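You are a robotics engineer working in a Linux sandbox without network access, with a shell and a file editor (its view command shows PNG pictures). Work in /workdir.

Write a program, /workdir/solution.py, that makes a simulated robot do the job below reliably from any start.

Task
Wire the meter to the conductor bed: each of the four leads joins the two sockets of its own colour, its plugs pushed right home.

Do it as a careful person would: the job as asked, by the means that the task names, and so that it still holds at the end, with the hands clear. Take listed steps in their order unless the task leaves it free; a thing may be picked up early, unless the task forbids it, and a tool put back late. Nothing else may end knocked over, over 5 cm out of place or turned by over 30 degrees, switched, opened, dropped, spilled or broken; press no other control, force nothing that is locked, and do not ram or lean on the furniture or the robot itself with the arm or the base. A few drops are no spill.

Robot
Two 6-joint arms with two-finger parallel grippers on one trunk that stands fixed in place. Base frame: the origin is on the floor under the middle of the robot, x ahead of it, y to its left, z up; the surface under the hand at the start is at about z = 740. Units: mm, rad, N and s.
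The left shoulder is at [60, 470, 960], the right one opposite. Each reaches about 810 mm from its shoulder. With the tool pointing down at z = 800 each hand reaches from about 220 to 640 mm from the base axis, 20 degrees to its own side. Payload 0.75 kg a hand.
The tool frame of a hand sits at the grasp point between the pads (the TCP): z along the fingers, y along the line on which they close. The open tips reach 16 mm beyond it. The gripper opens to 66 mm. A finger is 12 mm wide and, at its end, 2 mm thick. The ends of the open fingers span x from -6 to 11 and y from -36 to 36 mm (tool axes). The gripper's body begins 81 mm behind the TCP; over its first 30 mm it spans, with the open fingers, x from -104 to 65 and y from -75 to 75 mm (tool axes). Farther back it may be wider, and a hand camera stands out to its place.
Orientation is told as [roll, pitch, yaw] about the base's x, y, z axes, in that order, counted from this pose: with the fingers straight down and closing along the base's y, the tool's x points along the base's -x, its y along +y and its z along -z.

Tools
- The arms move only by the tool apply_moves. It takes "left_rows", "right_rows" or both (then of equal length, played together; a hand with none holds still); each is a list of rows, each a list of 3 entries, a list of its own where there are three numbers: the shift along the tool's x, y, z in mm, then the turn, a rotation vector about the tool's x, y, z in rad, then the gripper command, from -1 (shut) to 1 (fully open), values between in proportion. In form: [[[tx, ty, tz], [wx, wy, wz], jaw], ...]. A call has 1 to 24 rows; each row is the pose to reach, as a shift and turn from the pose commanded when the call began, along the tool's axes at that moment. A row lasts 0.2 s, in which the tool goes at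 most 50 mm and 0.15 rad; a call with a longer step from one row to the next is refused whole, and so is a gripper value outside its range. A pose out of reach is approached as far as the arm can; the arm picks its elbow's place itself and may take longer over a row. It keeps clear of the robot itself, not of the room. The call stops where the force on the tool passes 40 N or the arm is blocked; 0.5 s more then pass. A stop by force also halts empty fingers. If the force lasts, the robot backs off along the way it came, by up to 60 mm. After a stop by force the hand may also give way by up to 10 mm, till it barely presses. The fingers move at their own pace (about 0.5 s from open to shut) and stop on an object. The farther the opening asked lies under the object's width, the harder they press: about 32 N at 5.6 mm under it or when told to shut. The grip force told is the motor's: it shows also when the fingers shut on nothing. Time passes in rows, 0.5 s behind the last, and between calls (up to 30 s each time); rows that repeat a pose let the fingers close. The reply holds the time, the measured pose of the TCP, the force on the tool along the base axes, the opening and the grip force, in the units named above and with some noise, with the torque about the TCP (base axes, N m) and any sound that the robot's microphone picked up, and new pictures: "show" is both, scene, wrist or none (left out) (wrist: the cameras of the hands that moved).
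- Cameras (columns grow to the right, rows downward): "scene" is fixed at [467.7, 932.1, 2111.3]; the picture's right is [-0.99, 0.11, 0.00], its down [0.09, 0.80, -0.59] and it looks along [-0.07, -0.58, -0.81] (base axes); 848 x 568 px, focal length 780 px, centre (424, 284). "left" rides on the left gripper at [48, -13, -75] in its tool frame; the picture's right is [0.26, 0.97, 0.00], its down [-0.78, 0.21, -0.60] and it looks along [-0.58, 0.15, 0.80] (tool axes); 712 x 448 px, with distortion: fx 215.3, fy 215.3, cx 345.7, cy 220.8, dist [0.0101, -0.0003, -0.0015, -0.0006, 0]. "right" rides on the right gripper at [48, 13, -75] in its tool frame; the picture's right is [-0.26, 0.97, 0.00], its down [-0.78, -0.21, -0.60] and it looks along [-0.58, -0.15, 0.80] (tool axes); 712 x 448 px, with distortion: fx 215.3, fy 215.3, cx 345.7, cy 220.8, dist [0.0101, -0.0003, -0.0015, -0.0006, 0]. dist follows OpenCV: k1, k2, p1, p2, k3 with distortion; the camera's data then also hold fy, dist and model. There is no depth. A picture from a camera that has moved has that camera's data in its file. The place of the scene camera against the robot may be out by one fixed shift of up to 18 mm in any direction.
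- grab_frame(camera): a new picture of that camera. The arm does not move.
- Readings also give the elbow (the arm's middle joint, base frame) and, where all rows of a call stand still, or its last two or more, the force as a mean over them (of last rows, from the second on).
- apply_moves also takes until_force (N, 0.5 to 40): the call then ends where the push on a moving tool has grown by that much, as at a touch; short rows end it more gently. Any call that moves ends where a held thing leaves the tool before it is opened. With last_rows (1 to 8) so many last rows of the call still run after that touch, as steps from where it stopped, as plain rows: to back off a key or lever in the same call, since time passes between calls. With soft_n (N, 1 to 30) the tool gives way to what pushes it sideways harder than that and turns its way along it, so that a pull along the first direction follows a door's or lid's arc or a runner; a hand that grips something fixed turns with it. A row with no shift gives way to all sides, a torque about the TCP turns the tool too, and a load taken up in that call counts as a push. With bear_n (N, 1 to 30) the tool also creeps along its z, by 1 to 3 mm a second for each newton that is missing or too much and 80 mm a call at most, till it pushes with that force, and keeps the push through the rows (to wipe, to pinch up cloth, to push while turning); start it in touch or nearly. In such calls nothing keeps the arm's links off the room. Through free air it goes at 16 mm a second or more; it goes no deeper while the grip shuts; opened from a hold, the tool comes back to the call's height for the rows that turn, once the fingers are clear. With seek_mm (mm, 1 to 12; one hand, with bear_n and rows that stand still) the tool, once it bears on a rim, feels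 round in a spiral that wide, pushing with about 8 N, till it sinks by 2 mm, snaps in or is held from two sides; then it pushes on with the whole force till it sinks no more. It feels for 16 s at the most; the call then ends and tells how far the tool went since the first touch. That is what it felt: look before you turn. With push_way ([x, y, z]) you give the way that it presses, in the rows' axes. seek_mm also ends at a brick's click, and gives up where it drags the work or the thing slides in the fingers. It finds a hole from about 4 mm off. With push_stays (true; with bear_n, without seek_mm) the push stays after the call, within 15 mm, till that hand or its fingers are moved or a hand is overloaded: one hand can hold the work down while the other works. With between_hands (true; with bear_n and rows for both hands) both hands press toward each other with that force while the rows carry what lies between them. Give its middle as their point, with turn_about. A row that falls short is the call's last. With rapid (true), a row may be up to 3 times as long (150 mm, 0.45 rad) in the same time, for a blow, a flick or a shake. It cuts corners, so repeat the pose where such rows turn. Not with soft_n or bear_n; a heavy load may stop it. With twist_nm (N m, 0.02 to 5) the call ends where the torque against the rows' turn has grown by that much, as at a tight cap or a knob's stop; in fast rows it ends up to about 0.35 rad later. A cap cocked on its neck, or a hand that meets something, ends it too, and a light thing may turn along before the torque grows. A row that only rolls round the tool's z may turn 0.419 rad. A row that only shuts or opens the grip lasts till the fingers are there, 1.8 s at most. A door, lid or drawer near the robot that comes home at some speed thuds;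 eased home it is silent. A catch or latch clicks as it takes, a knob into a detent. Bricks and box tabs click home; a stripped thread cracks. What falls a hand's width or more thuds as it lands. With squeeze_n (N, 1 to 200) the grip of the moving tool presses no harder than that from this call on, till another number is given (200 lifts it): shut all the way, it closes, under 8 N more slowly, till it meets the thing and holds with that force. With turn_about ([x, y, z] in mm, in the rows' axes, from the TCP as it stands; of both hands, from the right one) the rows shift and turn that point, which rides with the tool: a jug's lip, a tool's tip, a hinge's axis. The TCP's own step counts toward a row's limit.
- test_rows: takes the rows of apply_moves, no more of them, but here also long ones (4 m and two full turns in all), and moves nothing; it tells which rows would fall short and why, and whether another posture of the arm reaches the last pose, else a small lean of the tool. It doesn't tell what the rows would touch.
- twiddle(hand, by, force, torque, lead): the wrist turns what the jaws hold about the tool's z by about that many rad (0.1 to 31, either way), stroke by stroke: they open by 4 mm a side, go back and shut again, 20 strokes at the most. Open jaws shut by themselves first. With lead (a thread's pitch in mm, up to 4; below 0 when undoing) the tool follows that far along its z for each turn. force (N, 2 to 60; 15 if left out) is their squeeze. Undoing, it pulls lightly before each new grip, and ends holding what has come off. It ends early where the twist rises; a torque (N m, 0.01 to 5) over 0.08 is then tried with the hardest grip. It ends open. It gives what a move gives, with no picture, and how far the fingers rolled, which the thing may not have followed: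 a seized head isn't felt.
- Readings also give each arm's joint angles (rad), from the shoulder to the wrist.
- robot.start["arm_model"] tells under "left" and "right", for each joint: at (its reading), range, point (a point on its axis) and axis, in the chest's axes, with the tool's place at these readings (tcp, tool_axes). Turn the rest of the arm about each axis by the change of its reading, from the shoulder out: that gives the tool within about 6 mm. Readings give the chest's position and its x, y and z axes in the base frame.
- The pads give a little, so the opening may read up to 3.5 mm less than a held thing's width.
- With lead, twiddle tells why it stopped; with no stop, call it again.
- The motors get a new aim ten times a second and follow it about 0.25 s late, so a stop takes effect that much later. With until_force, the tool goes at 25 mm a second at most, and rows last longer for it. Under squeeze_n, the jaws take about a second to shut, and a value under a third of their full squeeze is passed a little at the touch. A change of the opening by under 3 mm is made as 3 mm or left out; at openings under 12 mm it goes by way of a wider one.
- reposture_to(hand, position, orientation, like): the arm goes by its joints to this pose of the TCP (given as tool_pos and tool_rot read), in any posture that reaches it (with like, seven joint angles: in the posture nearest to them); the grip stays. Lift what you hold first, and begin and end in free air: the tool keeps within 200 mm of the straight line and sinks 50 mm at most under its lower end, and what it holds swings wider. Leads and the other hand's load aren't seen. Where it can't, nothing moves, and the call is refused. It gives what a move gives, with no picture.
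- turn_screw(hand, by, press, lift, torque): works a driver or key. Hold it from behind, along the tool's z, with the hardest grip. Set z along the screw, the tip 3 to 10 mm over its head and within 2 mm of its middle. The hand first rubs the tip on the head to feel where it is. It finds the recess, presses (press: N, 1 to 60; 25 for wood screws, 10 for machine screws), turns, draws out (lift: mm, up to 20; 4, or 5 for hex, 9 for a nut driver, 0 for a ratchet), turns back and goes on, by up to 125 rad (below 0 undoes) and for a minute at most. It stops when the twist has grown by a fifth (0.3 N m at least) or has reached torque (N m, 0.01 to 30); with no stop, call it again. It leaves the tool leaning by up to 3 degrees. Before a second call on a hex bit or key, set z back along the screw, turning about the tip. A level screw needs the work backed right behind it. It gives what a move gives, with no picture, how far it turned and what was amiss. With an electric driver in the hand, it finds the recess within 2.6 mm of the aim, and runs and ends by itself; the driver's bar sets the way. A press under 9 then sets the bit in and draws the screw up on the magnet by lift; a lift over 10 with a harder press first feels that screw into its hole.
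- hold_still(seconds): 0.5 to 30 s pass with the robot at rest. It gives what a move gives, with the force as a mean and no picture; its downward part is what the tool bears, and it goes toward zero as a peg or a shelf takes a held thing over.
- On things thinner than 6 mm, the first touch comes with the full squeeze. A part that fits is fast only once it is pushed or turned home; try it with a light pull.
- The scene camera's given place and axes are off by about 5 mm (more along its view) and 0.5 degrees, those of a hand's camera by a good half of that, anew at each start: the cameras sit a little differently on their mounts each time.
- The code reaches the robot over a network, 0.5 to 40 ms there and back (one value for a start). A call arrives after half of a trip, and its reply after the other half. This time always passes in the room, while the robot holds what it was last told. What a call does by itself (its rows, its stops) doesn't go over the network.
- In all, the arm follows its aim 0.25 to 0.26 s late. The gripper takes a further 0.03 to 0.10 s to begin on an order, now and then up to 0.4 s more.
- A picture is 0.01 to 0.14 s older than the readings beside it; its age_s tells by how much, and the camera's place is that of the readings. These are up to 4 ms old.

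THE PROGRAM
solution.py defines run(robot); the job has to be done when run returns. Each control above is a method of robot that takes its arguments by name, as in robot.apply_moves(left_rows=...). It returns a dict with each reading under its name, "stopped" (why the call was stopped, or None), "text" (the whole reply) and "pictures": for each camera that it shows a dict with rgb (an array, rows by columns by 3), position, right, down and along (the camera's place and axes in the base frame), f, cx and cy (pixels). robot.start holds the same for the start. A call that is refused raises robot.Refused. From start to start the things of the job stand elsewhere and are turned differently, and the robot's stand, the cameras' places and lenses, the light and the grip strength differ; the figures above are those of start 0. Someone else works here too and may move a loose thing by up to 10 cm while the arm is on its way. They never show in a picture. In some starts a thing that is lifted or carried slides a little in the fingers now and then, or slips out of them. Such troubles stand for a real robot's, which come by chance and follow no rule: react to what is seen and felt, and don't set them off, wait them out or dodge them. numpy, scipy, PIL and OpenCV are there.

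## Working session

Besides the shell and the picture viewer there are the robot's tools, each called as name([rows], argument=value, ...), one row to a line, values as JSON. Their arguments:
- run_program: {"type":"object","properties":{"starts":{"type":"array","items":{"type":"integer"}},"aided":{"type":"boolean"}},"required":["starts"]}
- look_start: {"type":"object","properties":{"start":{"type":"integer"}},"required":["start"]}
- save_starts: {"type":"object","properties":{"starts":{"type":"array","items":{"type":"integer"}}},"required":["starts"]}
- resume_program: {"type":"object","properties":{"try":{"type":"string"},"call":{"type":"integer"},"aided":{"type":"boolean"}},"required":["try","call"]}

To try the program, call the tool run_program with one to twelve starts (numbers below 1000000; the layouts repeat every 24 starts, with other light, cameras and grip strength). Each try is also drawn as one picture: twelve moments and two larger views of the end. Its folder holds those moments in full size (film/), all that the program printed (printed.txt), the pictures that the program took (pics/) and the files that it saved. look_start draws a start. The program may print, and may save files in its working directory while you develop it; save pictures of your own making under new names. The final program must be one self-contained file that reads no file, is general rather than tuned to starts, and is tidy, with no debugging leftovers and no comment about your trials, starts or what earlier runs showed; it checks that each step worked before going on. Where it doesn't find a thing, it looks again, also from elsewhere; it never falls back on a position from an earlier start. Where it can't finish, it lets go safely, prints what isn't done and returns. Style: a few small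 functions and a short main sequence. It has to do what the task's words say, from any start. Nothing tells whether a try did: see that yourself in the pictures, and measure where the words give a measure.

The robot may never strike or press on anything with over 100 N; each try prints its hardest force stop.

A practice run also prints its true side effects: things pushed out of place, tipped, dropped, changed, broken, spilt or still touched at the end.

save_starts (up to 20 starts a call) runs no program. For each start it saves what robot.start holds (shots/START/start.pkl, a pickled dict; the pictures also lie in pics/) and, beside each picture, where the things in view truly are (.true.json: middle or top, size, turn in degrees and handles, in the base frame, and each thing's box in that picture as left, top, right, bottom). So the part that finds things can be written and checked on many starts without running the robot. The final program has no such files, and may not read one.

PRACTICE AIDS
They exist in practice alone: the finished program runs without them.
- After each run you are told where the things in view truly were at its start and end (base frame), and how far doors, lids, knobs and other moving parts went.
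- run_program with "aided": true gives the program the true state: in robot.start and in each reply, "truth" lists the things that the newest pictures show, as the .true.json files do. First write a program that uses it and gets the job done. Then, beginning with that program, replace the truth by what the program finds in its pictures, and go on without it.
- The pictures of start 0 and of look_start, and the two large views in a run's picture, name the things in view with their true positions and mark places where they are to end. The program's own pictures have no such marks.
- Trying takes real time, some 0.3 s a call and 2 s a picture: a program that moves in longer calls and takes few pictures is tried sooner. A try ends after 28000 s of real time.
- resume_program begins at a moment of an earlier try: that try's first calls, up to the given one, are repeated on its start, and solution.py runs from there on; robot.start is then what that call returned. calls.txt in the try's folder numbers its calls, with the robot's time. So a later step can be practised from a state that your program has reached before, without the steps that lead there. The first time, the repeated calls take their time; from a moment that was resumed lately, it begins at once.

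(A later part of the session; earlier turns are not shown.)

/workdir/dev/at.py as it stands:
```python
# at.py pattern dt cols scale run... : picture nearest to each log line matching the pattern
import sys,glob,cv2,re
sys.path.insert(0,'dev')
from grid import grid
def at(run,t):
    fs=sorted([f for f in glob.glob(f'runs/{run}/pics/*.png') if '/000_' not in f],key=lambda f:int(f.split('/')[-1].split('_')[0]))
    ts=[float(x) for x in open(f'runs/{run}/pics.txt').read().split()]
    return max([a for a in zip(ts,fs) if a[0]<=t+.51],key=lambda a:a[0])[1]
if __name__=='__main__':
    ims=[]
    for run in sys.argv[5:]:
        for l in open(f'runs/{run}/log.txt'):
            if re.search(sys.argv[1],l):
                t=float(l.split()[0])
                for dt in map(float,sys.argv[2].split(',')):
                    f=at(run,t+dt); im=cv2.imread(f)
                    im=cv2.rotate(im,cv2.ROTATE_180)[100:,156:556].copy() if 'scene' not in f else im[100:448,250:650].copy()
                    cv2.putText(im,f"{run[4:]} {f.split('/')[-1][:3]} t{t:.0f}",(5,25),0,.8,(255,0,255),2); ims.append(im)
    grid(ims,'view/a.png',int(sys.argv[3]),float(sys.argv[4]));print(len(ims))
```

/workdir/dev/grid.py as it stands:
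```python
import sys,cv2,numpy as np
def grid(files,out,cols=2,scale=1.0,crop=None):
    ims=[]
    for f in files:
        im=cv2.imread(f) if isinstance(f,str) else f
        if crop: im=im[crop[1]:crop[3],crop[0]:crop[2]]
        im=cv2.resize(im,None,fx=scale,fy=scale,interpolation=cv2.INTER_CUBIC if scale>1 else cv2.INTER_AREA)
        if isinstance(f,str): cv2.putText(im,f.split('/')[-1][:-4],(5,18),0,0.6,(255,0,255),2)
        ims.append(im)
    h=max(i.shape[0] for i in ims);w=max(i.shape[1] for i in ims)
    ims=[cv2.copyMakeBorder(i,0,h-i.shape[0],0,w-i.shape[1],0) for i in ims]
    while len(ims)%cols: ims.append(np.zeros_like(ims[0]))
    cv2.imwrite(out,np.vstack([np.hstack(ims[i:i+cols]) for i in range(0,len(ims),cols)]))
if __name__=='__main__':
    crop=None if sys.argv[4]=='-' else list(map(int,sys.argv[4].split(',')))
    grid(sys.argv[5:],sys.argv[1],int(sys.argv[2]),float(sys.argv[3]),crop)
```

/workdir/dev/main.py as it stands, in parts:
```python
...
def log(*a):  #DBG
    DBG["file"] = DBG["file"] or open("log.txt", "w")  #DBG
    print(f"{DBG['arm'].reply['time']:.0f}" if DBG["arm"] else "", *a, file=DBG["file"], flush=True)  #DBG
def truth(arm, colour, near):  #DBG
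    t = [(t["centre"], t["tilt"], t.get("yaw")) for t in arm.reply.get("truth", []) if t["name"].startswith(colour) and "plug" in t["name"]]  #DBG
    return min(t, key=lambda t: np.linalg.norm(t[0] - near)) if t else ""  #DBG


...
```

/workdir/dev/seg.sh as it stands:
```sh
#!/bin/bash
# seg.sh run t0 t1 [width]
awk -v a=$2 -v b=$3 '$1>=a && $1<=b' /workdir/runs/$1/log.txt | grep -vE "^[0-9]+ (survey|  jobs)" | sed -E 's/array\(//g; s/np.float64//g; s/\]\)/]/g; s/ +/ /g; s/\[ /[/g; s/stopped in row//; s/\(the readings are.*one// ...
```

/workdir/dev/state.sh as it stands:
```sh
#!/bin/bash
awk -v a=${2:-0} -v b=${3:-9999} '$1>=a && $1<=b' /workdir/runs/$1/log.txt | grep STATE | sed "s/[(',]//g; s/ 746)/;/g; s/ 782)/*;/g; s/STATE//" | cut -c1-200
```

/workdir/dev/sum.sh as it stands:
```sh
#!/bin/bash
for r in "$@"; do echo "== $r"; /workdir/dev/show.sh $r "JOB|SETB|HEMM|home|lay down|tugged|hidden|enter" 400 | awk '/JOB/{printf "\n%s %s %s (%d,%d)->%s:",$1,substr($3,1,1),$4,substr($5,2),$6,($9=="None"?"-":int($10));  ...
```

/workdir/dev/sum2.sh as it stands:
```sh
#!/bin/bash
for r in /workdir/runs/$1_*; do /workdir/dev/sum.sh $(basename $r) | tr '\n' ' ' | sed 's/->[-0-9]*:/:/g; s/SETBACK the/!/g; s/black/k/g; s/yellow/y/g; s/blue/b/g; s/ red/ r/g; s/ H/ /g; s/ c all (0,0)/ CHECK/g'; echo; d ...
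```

run_program(starts=[27,34,37,38,39,40,41,42,44,45,46,47], aided=true)

```text
start 27: the program ran to its end; ended at 834 s after 413 calls; force stops 5, the hardest at 40 N; side effects: none; picture: runs/027_start27/film.png
truly, at the start (base frame, mm): blue meter lead middle [401.0, 284.0, 743.0]; blue banana plug middle [460.0, 128.0, 746.0], turned 86.0 degrees; blue banana plug middle [502.0, 172.0, 746.0], turned 45.0 degrees; red meter lead middle [387.0, 348.0, 744.0]; red banana plug middle [393.0, 189.0, 746.0], turned -78.0 degrees; red banana plug middle [432.0, 197.0, 746.0], turned -162.0 degrees; black meter lead middle [361.0, -154.0, 743.0]; black banana plug middle [369.0, 9.0, 746.0], turned -69.0 degrees; black banana plug middle [418.0, -15.0, 746.0], turned -169.0 degrees; yellow meter lead middle [278.0, -336.0, 743.0]; yellow banana plug middle [271.0, -177.0, 746.0], turned -71.0 degrees; yellow banana plug middle [324.0, -184.0, 746.0], turned 179.0 degrees
truly, at the end (base frame, mm): blue meter lead middle [415.0, -61.0, 763.0]; blue banana plug middle [517.0, -230.0, 782.0], turned -92.0 degrees; blue banana plug middle [517.0, -25.0, 782.0], turned 90.0 degrees; red meter lead middle [384.0, 181.0, 772.0]; red banana plug middle [517.0, 330.0, 782.0], turned -96.0 degrees; red banana plug middle [517.0, 74.0, 782.0], turned -101.0 degrees; black meter lead middle [425.0, -222.0, 774.0]; black banana plug middle [517.0, -330.0, 782.0], turned 86.0 degrees; black banana plug middle [517.0, -75.0, 782.0], turned -124.0 degrees; yellow meter lead middle [385.0, 122.0, 760.0]; yellow banana plug middle [517.0, 25.0, 782.0], turned -90.0 degrees; yellow banana plug middle [517.0, 230.0, 782.0], turned -154.0 degrees

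start 34: the program ran to its end; ended at 957 s after 451 calls; force stops 1, the hardest at 40 N; side effects: none; picture: runs/027_start34/film.png
truly, at the start (base frame, mm): blue meter lead middle [345.0, 146.0, 743.0]; blue banana plug middle [325.0, -15.0, 746.0], turned 43.0 degrees; blue banana plug middle [374.0, 7.0, 746.0], turned 178.0 degrees; red meter lead middle [291.0, 216.0, 743.0]; red banana plug middle [243.0, 64.0, 746.0], turned 73.0 degrees; red banana plug middle [297.0, 57.0, 746.0], turned 69.0 degrees; black meter lead middle [410.0, -199.0, 743.0]; black banana plug middle [391.0, -90.0, 746.0], turned -9.0 degrees; black banana plug middle [433.0, -56.0, 746.0], turned -64.0 degrees; yellow meter lead middle [351.0, -313.0, 743.0]; yellow banana plug middle [331.0, -156.0, 746.0], turned -66.0 degrees; yellow banana plug middle [385.0, -158.0, 746.0], turned -17.0 degrees
truly, at the end (base frame, mm): blue meter lead middle [412.0, -129.0, 756.0]; blue banana plug middle [517.0, -230.0, 782.0], turned -90.0 degrees; blue banana plug middle [517.0, -25.0, 782.0], turned 90.0 degrees; red meter lead middle [463.0, 252.0, 781.0]; red banana plug middle [517.0, 75.0, 782.0], turned 98.0 degrees; red banana plug middle [517.0, 330.0, 782.0], turned -93.0 degrees; black meter lead middle [396.0, -163.0, 758.0]; black banana plug middle [517.0, -75.0, 782.0], turned -101.0 degrees; black banana plug middle [517.0, -330.0, 782.0], turned -90.0 degrees; yellow meter lead middle [393.0, 76.0, 759.0]; yellow banana plug middle [517.0, 230.0, 782.0], turned 94.0 degrees; yellow banana plug middle [517.0, 25.0, 782.0], turned -90.0 degrees

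start 37: the program ran to its end; ended at 871 s after 425 calls; force stops 1, the hardest at 40 N; side effects: none; picture: runs/027_start37/film.png
truly, at the start (base frame, mm): blue meter lead middle [473.0, 243.0, 743.0]; blue banana plug middle [387.0, 118.0, 746.0], turned 54.0 degrees; blue banana plug middle [431.0, 86.0, 746.0], turned 91.0 degrees; red meter lead middle [280.0, 163.0, 743.0]; red banana plug middle [323.0, 10.0, 746.0], turned 107.0 degrees; red banana plug middle [372.0, 33.0, 746.0], turned 103.0 degrees; black meter lead middle [400.0, -254.0, 743.0]; black banana plug middle [370.0, -97.0, 746.0], turned -45.0 degrees; black banana plug middle [424.0, -96.0, 746.0], turned -132.0 degrees; yellow meter lead middle [239.0, -226.0, 743.0]; yellow banana plug middle [252.0, -67.0, 746.0], turned -80.0 degrees; yellow banana plug middle [304.0, -81.0, 746.0], turned -44.0 degrees
truly, at the end (base frame, mm): blue meter lead middle [411.0, -65.0, 761.0]; blue banana plug middle [517.0, -230.0, 782.0], turned 92.0 degrees; blue banana plug middle [517.0, -25.0, 782.0], turned 91.0 degrees; red meter lead middle [395.0, 195.0, 761.0]; red banana plug middle [517.0, 330.0, 782.0], turned 93.0 degrees; red banana plug middle [517.0, 75.0, 782.0], turned 86.0 degrees; black meter lead middle [376.0, -204.0, 756.0]; black banana plug middle [517.0, -75.0, 782.0], turned 105.0 degrees; black banana plug middle [517.0, -330.0, 782.0], turned 91.0 degrees; yellow meter lead middle [380.0, 146.0, 758.0]; yellow banana plug middle [517.0, 230.0, 782.0], turned 91.0 degrees; yellow banana plug middle [517.0, 25.0, 782.0], turned -90.0 degrees

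start 38: the program ran to its end; ended at 925 s after 458 calls; force stops 2, the hardest at 40 N; side effects: none; picture: runs/027_start38/film.png
truly, at the start (base frame, mm): blue meter lead middle [478.0, 104.0, 742.0]; blue banana plug middle [430.0, -42.0, 746.0], turned -2.0 degrees; blue banana plug middle [481.0, -57.0, 746.0], turned 12.0 degrees; red meter lead middle [371.0, 204.0, 743.0]; red banana plug middle [287.0, 68.0, 746.0], turned 59.0 degrees; red banana plug middle [337.0, 48.0, 746.0], turned 56.0 degrees; black meter lead middle [307.0, -198.0, 743.0]; black banana plug middle [321.0, -39.0, 746.0], turned -60.0 degrees; black banana plug middle [373.0, -54.0, 746.0], turned -148.0 degrees; yellow meter lead middle [447.0, -421.0, 743.0]; yellow banana plug middle [394.0, -271.0, 746.0], turned -55.0 degrees; yellow banana plug middle [448.0, -262.0, 746.0], turned -20.0 degrees
truly, at the end (base frame, mm): blue meter lead middle [394.0, -164.0, 765.0]; blue banana plug middle [517.0, -75.0, 782.0], turned 90.0 degrees; blue banana plug middle [517.0, -280.0, 782.0], turned -91.0 degrees; red meter lead middle [409.0, 154.0, 757.0]; red banana plug middle [517.0, 280.0, 782.0], turned -139.0 degrees; red banana plug middle [517.0, 25.0, 782.0], turned 94.0 degrees; black meter lead middle [407.0, -225.0, 763.0]; black banana plug middle [517.0, -125.0, 782.0], turned -89.0 degrees; black banana plug middle [517.0, -380.0, 782.0], turned -90.0 degrees; yellow meter lead middle [440.0, 96.0, 759.0]; yellow banana plug middle [517.0, -25.0, 782.0], turned 89.0 degrees; yellow banana plug middle [517.0, 180.0, 782.0], turned -87.0 degrees

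start 39: the program ran to its end; ended at 811 s after 402 calls; force stops 5, the hardest at 40 N; side effects: none; picture: runs/027_start39/film.png
truly, at the start (base frame, mm): blue meter lead middle [420.0, 332.0, 743.0]; blue banana plug middle [437.0, 174.0, 746.0], turned 105.0 degrees; blue banana plug middle [489.0, 189.0, 746.0], turned 157.0 degrees; red meter lead middle [379.0, 210.0, 743.0]; red banana plug middle [341.0, 75.0, 746.0], turned -5.0 degrees; red banana plug middle [388.0, 48.0, 746.0], turned 115.0 degrees; black meter lead middle [438.0, -203.0, 743.0]; black banana plug middle [423.0, -44.0, 746.0], turned -50.0 degrees; black banana plug middle [477.0, -48.0, 746.0], turned -137.0 degrees; yellow meter lead middle [316.0, -294.0, 743.0]; yellow banana plug middle [342.0, -137.0, 746.0], turned -83.0 degrees; yellow banana plug middle [393.0, -155.0, 746.0], turned -49.0 degrees
truly, at the end (base frame, mm): blue meter lead middle [466.0, -63.0, 776.0]; blue banana plug middle [517.0, -230.0, 782.0], turned -91.0 degrees; blue banana plug middle [517.0, -25.0, 782.0], turned 90.0 degrees; red meter lead middle [378.0, 184.0, 757.0]; red banana plug middle [517.0, 75.0, 782.0], turned 131.0 degrees; red banana plug middle [517.0, 330.0, 782.0], turned -93.0 degrees; black meter lead middle [448.0, -227.0, 761.0]; black banana plug middle [517.0, -75.0, 782.0], turned -94.0 degrees; black banana plug middle [517.0, -330.0, 782.0], turned -90.0 degrees; yellow meter lead middle [411.0, 152.0, 765.0]; yellow banana plug middle [517.0, 230.0, 782.0], turned 93.0 degrees; yellow banana plug middle [517.0, 25.0, 782.0], turned -90.0 degrees

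start 40: the program ran to its end; ended at 926 s after 466 calls; force stops 1, the hardest at 40 N; side effects: none; picture: runs/027_start40/film.png
truly, at the start (base frame, mm): blue meter lead middle [316.0, 183.0, 743.0]; blue banana plug middle [386.0, 37.0, 746.0], turned 59.0 degrees; blue banana plug middle [431.0, 73.0, 746.0], turned -114.0 degrees; red meter lead middle [366.0, 223.0, 744.0]; red banana plug middle [257.0, 108.0, 746.0], turned -121.0 degrees; red banana plug middle [302.0, 76.0, 746.0], turned -124.0 degrees; black meter lead middle [479.0, -298.0, 743.0]; black banana plug middle [401.0, -171.0, 746.0], turned 6.0 degrees; black banana plug middle [444.0, -139.0, 746.0], turned -104.0 degrees; yellow meter lead middle [288.0, -160.0, 743.0]; yellow banana plug middle [244.0, -7.0, 746.0], turned -58.0 degrees; yellow banana plug middle [298.0, -1.0, 746.0], turned -23.0 degrees
truly, at the end (base frame, mm): blue meter lead middle [399.0, -66.0, 764.0]; blue banana plug middle [517.0, -230.0, 782.0], turned -90.0 degrees; red meter lead middle [409.0, 165.0, 766.0]; red banana plug middle [517.0, 330.0, 782.0], turned -93.0 degrees; red banana plug middle [517.0, 75.0, 782.0], turned 100.0 degrees; black meter lead middle [400.0, -205.0, 758.0]; black banana plug middle [517.0, -330.0, 782.0], turned 93.0 degrees; yellow meter lead middle [369.0, 122.0, 762.0]; yellow banana plug middle [517.0, 230.0, 782.0], turned 93.0 degrees; yellow banana plug middle [517.0, 25.0, 782.0], turned 94.0 degrees

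start 41: the program ran to its end; ended at 733 s after 359 calls; force stops 2, the hardest at 40 N; side effects: none; picture: runs/027_start41/film.png
truly, at the start (base frame, mm): blue meter lead middle [416.0, 217.0, 744.0]; blue banana plug middle [350.0, 75.0, 746.0], turned 150.0 degrees; blue banana plug middle [402.0, 60.0, 746.0], turned 145.0 degrees; red meter lead middle [338.0, 352.0, 743.0]; red banana plug middle [336.0, 192.0, 746.0], turned 79.0 degrees; red banana plug middle [390.0, 201.0, 746.0], turned 100.0 degrees; black meter lead middle [351.0, -293.0, 743.0]; black banana plug middle [368.0, -134.0, 746.0], turned -61.0 degrees; black banana plug middle [420.0, -149.0, 746.0], turned -149.0 degrees; yellow meter lead middle [279.0, -170.0, 743.0]; yellow banana plug middle [235.0, -17.0, 746.0], turned -58.0 degrees; yellow banana plug middle [289.0, -11.0, 746.0], turned -24.0 degrees
truly, at the end (base frame, mm): blue meter lead middle [375.0, -100.0, 758.0]; blue banana plug middle [517.0, -230.0, 782.0], turned 101.0 degrees; blue banana plug middle [517.0, -25.0, 782.0], turned 90.0 degrees; red meter lead middle [398.0, 202.0, 759.0]; red banana plug middle [517.0, 330.0, 782.0], turned -92.0 degrees; red banana plug middle [517.0, 75.0, 782.0], turned 165.0 degrees; black meter lead middle [441.0, -247.0, 762.0]; black banana plug middle [517.0, -330.0, 782.0], turned 94.0 degrees; black banana plug middle [517.0, -75.0, 782.0], turned 96.0 degrees; yellow meter lead middle [378.0, 95.0, 758.0]; yellow banana plug middle [517.0, 230.0, 782.0], turned 166.0 degrees; yellow banana plug middle [517.0, 25.0, 782.0], turned -90.0 degrees

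start 42: the program ran to its end; ended at 936 s after 451 calls; force stops 3, the hardest at 40 N; side effects: none; picture: runs/027_start42/film.png
truly, at the start (base frame, mm): blue meter lead middle [484.0, 245.0, 743.0]; blue banana plug middle [413.0, 114.0, 746.0], turned 39.0 degrees; blue banana plug middle [458.0, 84.0, 746.0], turned 101.0 degrees; red meter lead middle [247.0, 183.0, 743.0]; red banana plug middle [242.0, 23.0, 746.0], turned 89.0 degrees; red banana plug middle [296.0, 31.0, 746.0], turned 86.0 degrees; black meter lead middle [303.0, -265.0, 743.0]; black banana plug middle [353.0, -116.0, 746.0], turned 2.0 degrees; black banana plug middle [401.0, -139.0, 746.0], turned -71.0 degrees; yellow meter lead middle [340.0, -161.0, 743.0]; yellow banana plug middle [382.0, -11.0, 746.0], turned -52.0 degrees; yellow banana plug middle [434.0, -29.0, 746.0], turned -63.0 degrees
truly, at the end (base frame, mm): blue meter lead middle [397.0, -72.0, 770.0]; blue banana plug middle [517.0, -25.0, 782.0], turned 90.0 degrees; red meter lead middle [375.0, 202.0, 758.0]; red banana plug middle [517.0, 75.0, 782.0], turned -111.0 degrees; red banana plug middle [517.0, 330.0, 782.0], turned -98.0 degrees; black meter lead middle [375.0, -201.0, 758.0]; black banana plug middle [517.0, -75.0, 782.0], turned -124.0 degrees; black banana plug middle [517.0, -330.0, 782.0], turned 97.0 degrees; yellow meter lead middle [401.0, 99.0, 763.0]; yellow banana plug middle [517.0, 25.0, 782.0], turned 95.0 degrees; yellow banana plug middle [517.0, 230.0, 782.0], turned -98.0 degrees

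start 44: the program ran to its end; ended at 736 s after 364 calls; force stops 2, the hardest at 51 N; side effects: none; picture: runs/027_start44/film.png
truly, at the start (base frame, mm): blue meter lead middle [416.0, 243.0, 743.0]; blue banana plug middle [368.0, 91.0, 746.0], turned 86.0 degrees; blue banana plug middle [421.0, 83.0, 746.0], turned 131.0 degrees; red meter lead middle [239.0, 337.0, 743.0]; red banana plug middle [270.0, 180.0, 746.0], turned 90.0 degrees; red banana plug middle [321.0, 200.0, 746.0], turned 112.0 degrees; black meter lead middle [309.0, -256.0, 743.0]; black banana plug middle [369.0, -109.0, 746.0], turned -46.0 degrees; black banana plug middle [415.0, -137.0, 746.0], turned -176.0 degrees; yellow meter lead middle [363.0, -321.0, 744.0]; yellow banana plug middle [254.0, -201.0, 746.0], turned 128.0 degrees; yellow banana plug middle [299.0, -180.0, 747.0], turned 128.0 degrees
truly, at the end (base frame, mm): blue meter lead middle [384.0, -87.0, 759.0]; blue banana plug middle [517.0, -230.0, 782.0], turned -90.0 degrees; blue banana plug middle [517.0, -25.0, 782.0], turned 95.0 degrees; red meter lead middle [397.0, 202.0, 759.0]; red banana plug middle [517.0, 330.0, 782.0], turned -99.0 degrees; red banana plug middle [517.0, 75.0, 782.0], turned -97.0 degrees; black meter lead middle [442.0, -249.0, 762.0]; black banana plug middle [517.0, -330.0, 782.0], turned 89.0 degrees; black banana plug middle [517.0, -75.0, 782.0], turned -91.0 degrees; yellow meter lead middle [388.0, 106.0, 761.0]; yellow banana plug middle [517.0, 24.0, 782.0], turned -90.0 degrees; yellow banana plug middle [517.0, 229.0, 782.0], turned -97.0 degrees

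start 45: the program ran to its end; ended at 873 s after 428 calls; force stops 3, the hardest at 53 N; side effects: none; picture: runs/027_start45/film.png
truly, at the start (base frame, mm): blue meter lead middle [295.0, 239.0, 745.0]; blue banana plug middle [368.0, 99.0, 746.0], turned -126.0 degrees; blue banana plug middle [413.0, 129.0, 746.0], turned -145.0 degrees; red meter lead middle [260.0, 234.0, 743.0]; red banana plug middle [250.0, 79.0, 746.0], turned 26.0 degrees; red banana plug middle [310.0, 78.0, 746.0], turned 5.0 degrees; black meter lead middle [436.0, -204.0, 743.0]; black banana plug middle [396.0, -50.0, 746.0], turned -41.0 degrees; black banana plug middle [450.0, -45.0, 746.0], turned -128.0 degrees; yellow meter lead middle [390.0, -343.0, 743.0]; yellow banana plug middle [286.0, -222.0, 746.0], turned -33.0 degrees; yellow banana plug middle [333.0, -194.0, 746.0], turned 1.0 degrees
truly, at the end (base frame, mm): blue meter lead middle [433.0, -44.0, 771.0]; blue banana plug middle [517.0, -230.0, 782.0], turned 89.0 degrees; blue banana plug middle [517.0, -25.0, 782.0], turned 89.0 degrees; red meter lead middle [429.0, 142.0, 771.0]; red banana plug middle [517.0, 329.0, 782.0], turned -94.0 degrees; red banana plug middle [517.0, 74.0, 782.0], turned 117.0 degrees; black meter lead middle [447.0, -215.0, 762.0]; black banana plug middle [517.0, -75.0, 782.0], turned -92.0 degrees; black banana plug middle [517.0, -330.0, 782.0], turned -90.0 degrees; yellow meter lead middle [391.0, 126.0, 757.0]; yellow banana plug middle [517.0, 25.0, 782.0], turned -90.0 degrees; yellow banana plug middle [517.0, 230.0, 782.0], turned 95.0 degrees

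start 46: the program ran to its end; ended at 849 s after 420 calls; force stops 0; side effects: none; picture: runs/027_start46/film.png
truly, at the start (base frame, mm): blue meter lead middle [477.0, 247.0, 743.0]; blue banana plug middle [419.0, 104.0, 746.0], turned 90.0 degrees; blue banana plug middle [470.0, 85.0, 746.0], turned 98.0 degrees; red meter lead middle [325.0, 222.0, 743.0]; red banana plug middle [291.0, 66.0, 746.0], turned 79.0 degrees; red banana plug middle [345.0, 64.0, 746.0], turned 75.0 degrees; black meter lead middle [437.0, -254.0, 743.0]; black banana plug middle [395.0, -103.0, 746.0], turned 4.0 degrees; black banana plug middle [449.0, -92.0, 746.0], turned -136.0 degrees; yellow meter lead middle [384.0, -351.0, 743.0]; yellow banana plug middle [291.0, -212.0, 746.0], turned -20.0 degrees; yellow banana plug middle [345.0, -207.0, 746.0], turned 11.0 degrees
truly, at the end (base frame, mm): blue meter lead middle [421.0, -115.0, 791.0]; blue banana plug middle [517.0, -280.0, 782.0], turned 85.0 degrees; red meter lead middle [375.0, 153.0, 757.0]; red banana plug middle [517.0, 25.0, 782.0], turned 105.0 degrees; red banana plug middle [517.0, 280.0, 782.0], turned -89.0 degrees; black meter lead middle [375.0, -253.0, 758.0]; black banana plug middle [517.0, -380.0, 782.0], turned 90.0 degrees; yellow meter lead middle [421.0, 29.0, 786.0]; yellow banana plug middle [517.0, 180.0, 782.0], turned 90.0 degrees

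start 47: the program ran to its end; ended at 749 s after 378 calls; force stops 0; side effects: none; picture: runs/027_start47/film.png
truly, at the start (base frame, mm): blue meter lead middle [368.0, 273.0, 743.0]; blue banana plug middle [390.0, 112.0, 746.0], turned 19.0 degrees; blue banana plug middle [447.0, 135.0, 746.0], turned 24.0 degrees; red meter lead middle [352.0, 296.0, 745.0]; red banana plug middle [273.0, 157.0, 746.0], turned -17.0 degrees; red banana plug middle [320.0, 142.0, 746.0], turned -106.0 degrees; black meter lead middle [305.0, -250.0, 743.0]; black banana plug middle [359.0, -100.0, 746.0], turned -75.0 degrees; black banana plug middle [406.0, -127.0, 746.0], turned -162.0 degrees; yellow meter lead middle [272.0, -140.0, 743.0]; yellow banana plug middle [315.0, 13.0, 746.0], turned -90.0 degrees; yellow banana plug middle [364.0, -10.0, 746.0], turned -55.0 degrees
truly, at the end (base frame, mm): blue meter lead middle [419.0, -58.0, 766.0]; blue banana plug middle [517.0, -230.0, 782.0], turned 91.0 degrees; blue banana plug middle [517.0, -25.0, 782.0], turned 90.0 degrees; red meter lead middle [422.0, 152.0, 770.0]; red banana plug middle [517.0, 330.0, 782.0], turned -96.0 degrees; red banana plug middle [517.0, 75.0, 782.0], turned 98.0 degrees; black meter lead middle [376.0, -205.0, 756.0]; black banana plug middle [517.0, -75.0, 782.0], turned -85.0 degrees; black banana plug middle [517.0, -330.0, 782.0], turned 90.0 degrees; yellow meter lead middle [381.0, 90.0, 760.0]; yellow banana plug middle [517.0, 230.0, 782.0], turned 93.0 degrees; yellow banana plug middle [517.0, 25.0, 782.0], turned -89.0 degrees
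```

```bash
cd /workdir && dev/sum2.sh 027; cat > dev/fin.py <<'EOF'
# last known true x of each plug at a socket, from the aided logs
import sys,glob
for d in sorted(glob.glob(f'runs/{sys.argv[1]}_*')):
    last={}
    for l in open(d+'/truth.txt'):
        t,side,p,things=eval(l)
        for n,c,_ in things:
            if 779<c[2]<786 and (514<c[0]<520 or 464<c[0]<470 or 505<c[0]<515): last[(n,round(c[1]/5)*5)]=(int(c[0]),int(t))
    print(d[5:],' '.join(f"{k[0]}{k[1]}:{v[0]}" for k,v in sorted(last.items(),key=lambda kv:kv[0][1]) if v[1]>t-160))
EOF
python3 dev/fin.py 027
```

```text
== 027_start27  55 l r (439,174): e T 112 l r (288,69): e T 168 r k (428,-7): e T 223 r k (376,15): e F T 305 r y (277,-168): e F F F F 420 l b (515,164): e F T 501 l b (511,85): EM tug 539 r y (398,-246): lay 570 r b (374,-56): e F T 641 l y (371,-127): e T 684 CHECK: F F F F T F F F 
== 027_start34  56 l r (248,60): e T 119 l r (301,51): e T 179 r k (439,-50): e T 251 r k (394,-79): e T 311 l b (501,223): lay 348 l b (385,11): e T 400 r y (400,-159): e F T 470 l y (362,-79): e T 548 l b (360,106): ! plug is not where it was seen; 604 l b (361,107): ! thing was lost from sight; hidden b [464.35 6.41 746.2 ] [0.61 -0.79 -0; 665 r b (506,-49): EM ! thing was lost from sight; 718 l b (361,107): EM tug 766 r b (290,112): e T 818 CHECK: F F F F F F F F 
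== 027_start37  56 r k (444,-100): e F T 137 l y (253,-34): lay 176 l y (315,-4): e e T 244 l r (332,31): e F T 317 r k (381,-164): e T 368 r y (326,-66): e T 417 l b (441,79): lay 459 l b (320,13): e F T 530 l r (388,21): EM tug 588 l r (345,-31): e T 635 l b (363,34): lay 665 r b (405,-36): e F T 731 CHECK: F F F F F F F F 
== 027_start38  70 l r (288,55): e F T 150 l r (355,101): e T 200 r k (332,-45): e T 256 r k (389,-54): e e F T 353 l b (500,-73): lay 392 r b (447,-56): e T 450 r y (458,-279): ! move was stopped; 481 r b (341,-194): e F T 557 r y (454,-265): EM tug 603 r y (294,-255): e T 652 r y (491,-286): EM ! move was stopped; 710 r y (477,-187): lay 738 l y (289,-47): e T 781 CHECK: F F F F F F F F 
== 027_start39  56 r k (495,-37): e T 126 r k (429,-42): e T 182 l b (505,190): e T 238 l b (500,160): lay 268 r b (455,69): e T 320 l r (394,50): e T 381 l r (358,77): e T 428 r y (402,-153): e e F T 520 l y (472,-18): ! move was stopped; 552 r y (453,-41): lay 587 l y (392,-83): e F T 658 CHECK: F F F F F F F F 
== 027_start40  55 l r (260,107): e F T 140 l y (250,5): ! plug has shifted in the fingers; 184 r k (444,-123): lay 229 l r (307,91): e T 283 l y (392,-52): e T 334 r k (400,-72): e T 383 l y (382,-24): e T 432 l b (451,86): ! plug is not where it was seen; 452 r k (443,-151): lay 483 r k (417,-221): e e F T 564 l b (448,85): ! plug is not where it was seen; 585 l b (394,37): EM tug 620 l b (450,72): EM tug 649 l b (402,19): e F T 725 r b (400,22): e F T 788 CHECK: F F F F F F F F 
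== 027_start41  57 r k (436,-166): e T 109 r k (327,-36): e T 166 l r (342,179): e F T 239 l b (397,47): e F T 315 r y (279,16): e T 366 l b (309,67): lay 399 l r (402,187): e T 444 r b (349,-89): e F T 544 l y (224,4): e T 589 CHECK: F F F F F F F F 
== 027_start42  56 l r (254,12): lay 100 r k (422,-145): e F T 180 l r (300,25): e F T 260 r k (357,-106): e T 315 l y (444,-30): lay 354 l y (341,32): e T 400 l r (389,30): e T 447 l y (398,-13): e T 493 l b (455,82): EM tug 538 l b (327,31): e F F F F 692 l b (513,25): EM tug 735 r b (361,145): e T 787 CHECK: F F F T F F F F 
== 027_start44  57 r y (259,-206): e T 115 l r (272,153): e F T 191 r k (428,-141): e T 242 r k (384,-114): e F T 321 l b (432,56): e F T 398 l r (312,168): e F T 471 r b (331,-51): e T 523 r y (350,-178): lay 549 l y (424,-47): e T 591 CHECK: F F F F F F F F 
== 027_start45  56 l r (252,66): e F T 135 r y (297,-244): e T 196 l b (416,117): e F T 273 l r (308,67): e e T 358 r b (427,-71): e F 424 r b (535,-243): EM tug 462 r k (469,-57): e F T 537 r b (465,-267): e T 591 r k (411,-73): e F T 656 r y (411,-184): lay 682 l y (342,-96): e T 728 CHECK: F F F F F F F F 
== 027_start46  56 r y (289,-203): e T 112 l r (295,50): e T 166 l r (349,41): e T 223 r k (457,-82): e T 288 r k (417,-303): e T 340 l b (475,80): lay 381 r y (448,-162): EM tug 417 r b (447,66): ! plug has shifted in the fingers; 457 r b (323,83): e F 507 r b (461,-65): e T 553 r b (393,-122): e F T 620 r y (510,-286): EM tug 656 l y (353,-12): e T 704 CHECK: F F F F F F F F 
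== 027_start47  56 l r (277,155): e F T 141 r k (414,-130): e e F T 229 r k (374,-104): e T 277 l y (322,6): e T 336 r y (402,-27): e T 386 l b (456,138): e T 435 l r (326,85): e F T 512 r b (390,-25): lay 546 r b (335,-60): lay 571 r b (306,-117): e T 610 CHECK: F F F F F F F F 
027_start27 bla-330:517 blu-230:517 bla-75:517 blu-25:517 yel25:517 red75:517 yel230:517 red330:517
027_start34 bla-330:517 blu-230:517 bla-75:517 blu-25:517 yel25:517 red75:517 yel230:517 red330:517
027_start37 bla-330:517 blu-230:517 bla-75:517 blu-25:517 yel25:517 red75:517 yel230:517 red330:517
027_start38 bla-380:517 blu-280:517 bla-125:517 blu-75:517 yel-25:517 red25:517 yel180:517 red280:517
027_start39 bla-330:517 blu-230:517 bla-75:517 blu-25:517 yel25:517 red75:517 yel230:517 red330:517
027_start40 bla-330:517 blu-230:517 bla-75:517 blu-25:517 yel25:517 red75:517 yel230:517 red330:517
027_start41 bla-330:517 blu-230:517 bla-75:517 blu-25:517 yel25:517 red75:517 yel230:517 red330:517
027_start42 bla-330:517 blu-230:517 bla-75:517 blu-25:517 yel25:517 red75:517 yel230:517 red330:517
027_start44 bla-330:517 blu-230:517 bla-75:517 blu-25:517 yel25:517 red75:517 yel230:517 red330:517
027_start45 bla-330:517 blu-230:517 bla-75:517 blu-25:517 yel25:517 red75:517 yel230:517 red330:517
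027_start46 bla-380:517 blu-280:517 bla-125:517 blu-75:517 yel-25:517 red25:517 yel180:517 red280:517
027_start47 bla-330:517 blu-230:517 bla-75:517 blu-25:517 yel25:517 red75:517 yel230:517 red330:517
```

View /workdir/runs/027_start46/film.png

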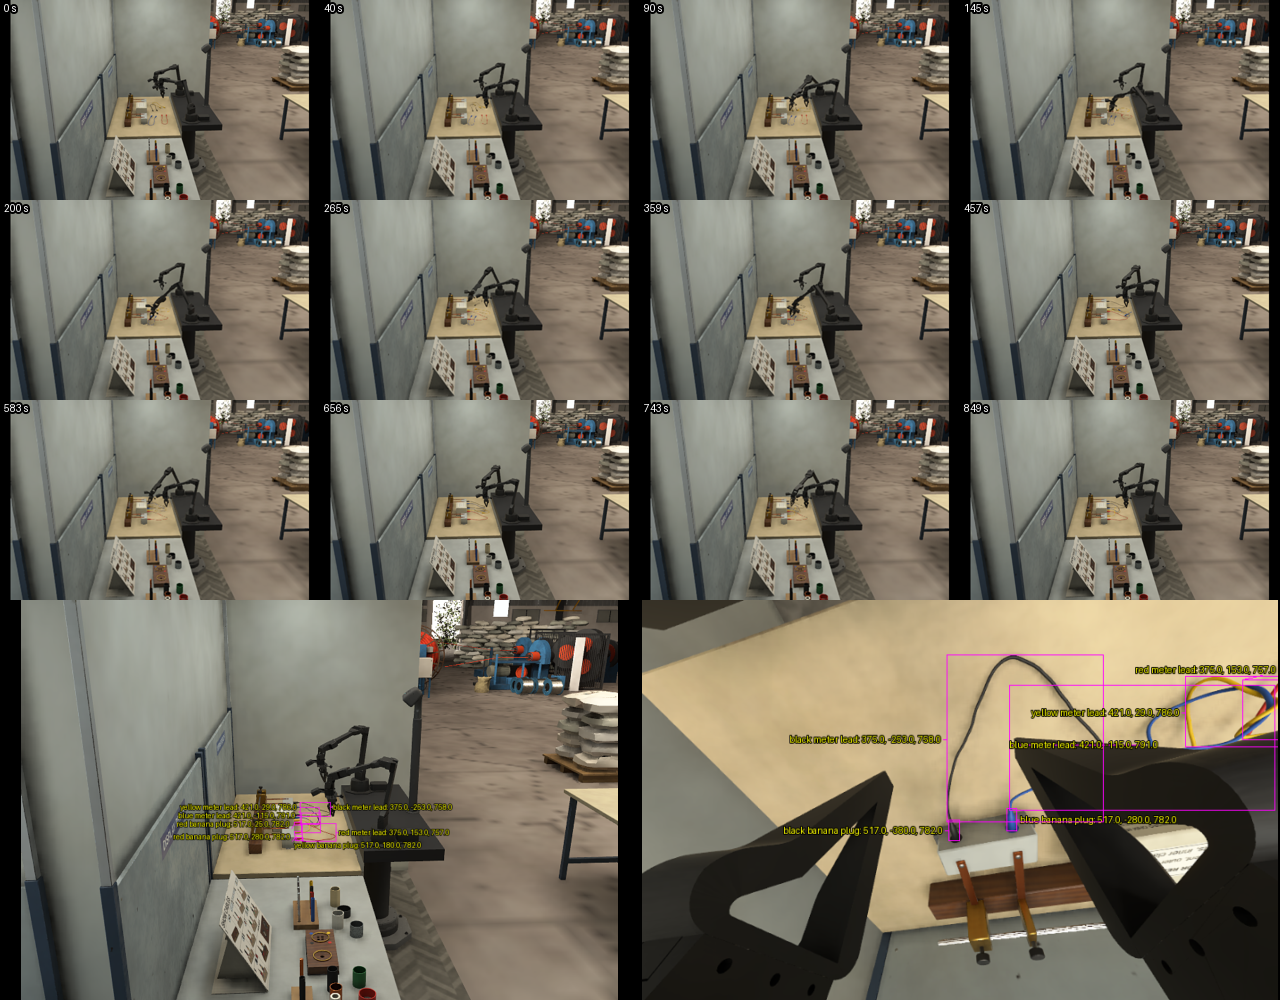

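```bash
cd /workdir && cat > dev/stops.sh <<'EOF'
#!/bin/bash
for d in /workdir/runs/$1_*; do grep -E -B1 "STOP" $d/log.txt | grep -v "^--" | sed -E 's/array\(//g; s/ +/ /g; s/\(the readings.*one//; s/stopped in row//; s/the force on the tool passed its limit at//; s/; the commanded.*one//' | awk -v n=${d##*start} '/STOP/{print n, substr(prev,1,95), "|", substr($0,1,80)} {prev=$0}' | grep -vE "^[0-9]+ [0-9]+ press .* 40 N"; done
EOF
chmod +x dev/stops.sh; dev/stops.sh 027; echo; dev/seg.sh 027_start27 330 420 170 | grep -vE "STATE|again|down|sight|piece"; echo; dev/seg.sh 027_start42 565 692 170 | grep -vE "STATE|again|down|sight|piece"
```

```text
27 785 inspect left red [519.56 74.56 784. ] seated [519.73 74.11 783.34 -0.01 -0. 1.25 0.96 1. ]  | 791 STOP  6 (left hand):  40 N  [500.1 75.2 793.7]
34 431 enter [ 0. -0.5] [-2.45 0.94 -0.19] [-2.42 0.63 -0.65] [ 5.59 -2.19 1.25] [ 6.74 -2.42 0.66 | 432 STOP  5 (right hand):  40 N  [491.2 31.9 797. ]
38 466 down -0.14656547802940167 [ 2.08 -2.01 1.25] [-19.4, -12.8, 24.0] | 468 STOP  3 (right hand):  40 N  [ 439.5 -268.8 757. ]
38 664 down 2.5 [ 4.48 -2.85 2.82] [-14.4, -8.9, 23.2] | 666 STOP  1 (right hand):  40 N  [ 451.9 -261.1 757.7]
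38 695 tug [ 468.58 -252.88 741.9 ] [ 421.01 -250.63 757.64] 50.15085855092622 [263.67 -10.81 830. | 700 STOP  14 (right hand): the arm was blocked [ 362.2 -149.5 853.6]
39 533 held [16.38 -0.75 -0.09 -0.05 -0.04 0.72 0.69] 11.5 0.0 | 534 STOP  3 (left hand):  40 N  [433.9 21.6 823.5]
39 534 SETBACK the move was stopped | 538 STOP  3 (left hand):  40 N  [431.1 24.4 820. ]
39 538 STOP  3 (left hand):  40 N  [431.1 24.4 820. ] | 540 STOP  3 (left hand):  40 N  [430.5 25.5 819.1]
39 540 STOP  3 (left hand):  40 N  [430.5 25.5 819.1] | 544 STOP  3 (left hand):  40 N  [429.3 26.9 818.6]
41 643 inspect right blue [519.6 -23.41 783.87] seated [519.37 -21.78 785.37 0.02 -0. 1.13 0.98 1. | 650 STOP  5 (right hand):  40 N  [496.5 -24.7 793. ]
44 74 down 2.5 [ 1.62 -0.11 -0.24] [-5.5, -8.7, 16.5] | 74 STOP  1 (right hand):  51 N  [ 254.2 -216. 755.7]
45 153 down 2.5 [2.03 0.22 0.85] [-8.9, -10.4, 21.8] | 154 STOP  1 (right hand):  53 N  [ 290.3 -235.1 760.2]

334 enter [0. -0.5] [-2.8 1.08 -0.82] [-2.56 1.14 -1.27] [6.22 -1.32 0.77] [7.3 -1.11 0.83] [-33.6, -19.6, 5.4] ([512.0, 25.0, 781.0], 92, -96.0)
338 press 22 0 [498. 26.1 795.5] [-9.4, 8.4, 4.2] None ([512.0, 26.0, 781.0], 92, -97.0)
339 STOP  4 (right hand): the force on the tool passed its limit at 40 N  [499.5 26.1 795.8]
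342 home False ([512.0, 25.0, 782.0], 91, -91.0)
344 inspect right yellow [521. 29.67 786.21] seated [512.05 30.25 788.27 -0. 0.01 7.95 0.96 0.92] ring None ([512.0, 25.0, 782.0], 91, -91.0)
354 inspect left yellow [520. 30.24 788.37] seated [516.61 22.85 784.31 -0.02 -0. 5.58 0.98 0.94] ring None ([512.0, 25.0, 782.0], 91, -91.0)
363 press 22 0 [497.1 27.5 792.7] [-11.5, -8.6, 3.0] None ([512.0, 24.0, 782.0], 91, -90.0)
367 press 25 0 [500.1 28.1 794. ] [-21.5, 3.9, 1.1] None ([513.0, 24.0, 782.0], 89, -86.0)
370 STOP  11 (left hand): the force on the tool passed its limit at 40 N  [499.8 27.2 794.1]
372 home False ([512.0, 25.0, 782.0], 91, -91.0)
375 inspect left yellow [522.19 22.72 784.3 ] seated [516.56 22.78 783.26 -0.03 -0.01 6.07 1. 0.93] ring None ([512.0, 25.0, 782.0], 91, -91.0)
383 press 22 0 [496.4 27.2 790.4] [-22.0, 3.7, 3.8] None ([512.0, 24.0, 782.0], 91, -89.0)
386 STOP  11 (left hand): the force on the tool passed its limit at 40 N  [496.3 26.5 790.5]
388 home False ([512.0, 25.0, 782.0], 91, -91.0)
391 inspect left yellow [522.62 22.59 783.21] seated [516.06 23. 784.44 -0.03 -0. 5.83 0.98 0.98] ring None ([512.0, 25.0, 782.0], 91, -91.0)
399 press 22 0 [497.3 27.9 792.2] [-24.1, 6.1, 0.7] None ([512.0, 24.0, 782.0], 91, -89.0)
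403 press 25 0 [497.6 27.7 792.3] [-25.0, 7.4, 1.1] None ([512.0, 24.0, 782.0], 91, -89.0)
407 press 28 0 [498.3 27.4 791.9] [-13.6, -7.8, 5.3] None ([512.0, 24.0, 781.0], 92, -89.0)
410 home False ([512.0, 25.0, 782.0], 91, -91.0)
412 inspect left yellow [521.88 22.83 784.44] seated [515.17 22.94 783.62 -0.04 -0. 7.35 0.98 0.95] ring None ([511.0, 25.0, 782.0], 91, -91.0)
420 JOB left blue [515.95 164.79 746.2 ] -> [525.15 -24.33 789.7 ]

568 enter [0. -0.5] [1.11 -0.55 -0.08] [3.58 1.23 -0.02] [4.38 1.09 -0.14] [7.8 1.21 0.76] [-14.6, 0.4, 0.6] ([505.0, -24.0, 785.0], 83, 68.0)
572 press 22 0 [497. -17.8 794.9] [-8.0, -11.6, 1.8] None ([508.0, -25.0, 784.0], 83, 70.0)
576 press 25 0 [497.9 -18.7 794.5] [-13.9, -3.3, 1.3] None ([508.0, -25.0, 784.0], 84, 74.0)
579 STOP  11 (left hand): the force on the tool passed its limit at 40 N  [498. -19.2 794.2]
581 home False ([509.0, -24.0, 781.0], 92, 96.0)
584 inspect left blue [524.87 -22.29 783.6 ] seated [515.12 -24.12 783.45 -0.04 -0. 11.18 0.96 0.88] ring None ([509.0, -24.0, 781.0], 92, 96.0)
594 inspect right blue [526.29 -24.56 783.44] seated [512.63 -24.1 782.66 -0.04 -0. 9.75 1. 0.86] ring None ([509.0, -24.0, 781.0], 92, 96.0)
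602 press 22 0 [497.1 -26.2 793. ] [-15.9, 2.6, 4.1] None ([510.0, -24.0, 781.0], 93, 101.0)
606 press 25 0 [502.1 -26.7 794.8] [-24.2, -7.9, 1.3] None ([512.0, -24.0, 782.0], 89, 85.0)
610 press 28 0 [507.6 -27.1 796.5] [-18.9, -1.0, 1.9] None ([512.0, -24.0, 783.0], 88, 85.0)
612 home False ([512.0, -25.0, 782.0], 91, 91.0)
615 inspect right blue [522.37 -24.44 782.66] seated [515.72 -24.5 782.39 -0.01 -0.01 6.66 1. 0.96] ring None ([512.0, -25.0, 782.0], 91, 91.0)
624 press 22 0 [497.6 -26. 792.5] [-23.7, -6.5, 4.0] None ([512.0, -24.0, 782.0], 91, 90.0)
628 press 25 0 [498. -25.8 792.6] [-29.6, -14.7, 4.1] None ([513.0, -24.0, 782.0], 91, 89.0)
629 STOP  5 (right hand): the force on the tool passed its limit at 40 N  [497.8 -25.7 792.2]
632 home False ([512.0, -25.0, 782.0], 91, 90.0)
634 inspect right blue [522.38 -24.57 782.36] seated [516.74 -24.41 782.67 -0.01 -0. 5.68 0.98 0.99] ring None ([512.0, -25.0, 782.0], 91, 90.0)
643 press 22 0 [496.9 -26.4 793.2] [-17.5, 2.2, 7.3] None ([513.0, -24.0, 781.0], 92, 90.0)
647 press 25 0 [497.6 -26.1 793.1] [-21.1, -1.4, 5.0] None ([513.0, -24.0, 781.0], 92, 90.0)
649 STOP  10 (right hand): the force on the tool passed its limit at 40 N  [497.7 -26.2 792.6]
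652 home False ([512.0, -25.0, 782.0], 91, 90.0)
654 inspect right blue [522.42 -24.49 782.67] seated [516.11 -24.4 782.89 -0.02 -0. 5.96 0.98 0.99] ring None ([512.0, -25.0, 782.0], 91, 90.0)
692 JOB left blue [513.9 25.78 746.2 ] -> None
```

```bash
cd /workdir && dev/state.sh 027_start34 460 770;  dev/seg.sh 027_start34 548 600 230 | grep -vE "STATE"; dev/seg.sh 027_start34 604 660 230 | grep -vE "STATE"; echo;  dev/state.sh 027_start40 430 650; dev/seg.sh 027_start40 432 450 230 | grep -vE "STATE"; python3 dev/at.py "again [0-9]+ \[\]" 0 4 0.95 027_start34 027_start40 026_start28
```

```text
470  [blu 338 120 748) blu 517 -25*; red 517 75*; red 517 330*; bla 517 -75*; bla 517 -330*; yel 349 -85; yel 517 25*;]
519  [blu 340 120 748) blu 517 -25*; red 517 75*; red 517 330*; bla 517 -75*; bla 517 -330*; yel 517 230*; yel 517 25*;]
577  [blu 340 120 748) blu 517 -25*; red 517 75*; red 517 330*; bla 517 -75*; bla 517 -330*; yel 517 230*; yel 517 25*;]
638  [blu 340 120 748) blu 517 -25*; red 517 75*; red 517 330*; bla 517 -75*; bla 517 -330*; yel 517 230*; yel 517 25*;]
690  [blu 340 120 748) blu 517 -25*; red 517 75*; red 517 330*; bla 517 -75*; bla 517 -330*; yel 517 230*; yel 517 25*;]
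766  [blu 289 101; blu 517 -25*; red 517 75*; red 517 330*; bla 517 -75*; bla 517 -330*; yel 517 230*; yel 517 25*;]
548 JOB left blue [360.78 106.79 746.2 ] -> None
560 again 60 [] ([340.0, 120.0, 748.0], 79, -100.0)
562 again 130 [] ([340.0, 120.0, 748.0], 79, -100.0)
562 SETBACK the plug is not where it was seen
604 JOB left blue [361.73 107.33 746.2 ] -> None
616 again 60 [] ([340.0, 120.0, 748.0], 79, -100.0)
618 again 130 [([329.88, 115.03, 741.82], -163, [0.79, 0.8 , 0.5 , 0.92])] ([340.0, 120.0, 748.0], 79, -100.0)
620 again 60 [([336.3 , 122.69, 763.12], -168, [0.51, 0.78, 0.38, 0.76])] ([340.0, 120.0, 748.0], 79, -100.0)
620 grip 0.0 [22. 0.] room 46 0.37
622 again 24 [] ([340.0, 120.0, 748.0], 79, -100.0)
622 SETBACK the thing was lost from sight

432  [blu 385 37; blu 442 75; red 517 330*; red 517 75*; bla 436 -158; bla 517 -75*; yel 517 230*; yel 517 25*;]
452  [blu 385 37; blu 442 75; red 517 330*; red 517 75*; bla 436 -158; bla 517 -75*; yel 517 230*; yel 517 25*;]
483  [blu 385 37; blu 442 75; red 517 330*; red 517 75*; bla 412 -228; bla 517 -75*; yel 517 230*; yel 517 25*;]
564  [blu 385 37; blu 442 75; red 517 330*; red 517 75*; bla 517 -330*; bla 517 -75*; yel 517 230*; yel 517 25*;]
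585  [blu 385 37; blu 442 75; red 517 330*; red 517 75*; bla 517 -75*; yel 517 230*; yel 517 25*;]
620  [blu 393 43 747) blu 443 74; red 517 330*; red 517 75*; bla 517 -75*; yel 517 230*; yel 517 25*;]
649  [blu 397 42 747) blu 396 25 756) red 517 330*; red 516 75*; bla 517 -330*; bla 517 -75*; yel 517 230*; yel 517 25*;]
432 JOB left blue [451.92 86.35 746.2 ] -> [525.17 -22.65 783.95]
440 again 60 [] ([442.0, 75.0, 746.0], 90, -133.0)
441 again 130 [] ([442.0, 75.0, 746.0], 90, -133.0)
441 SETBACK the plug is not where it was seen
14
```

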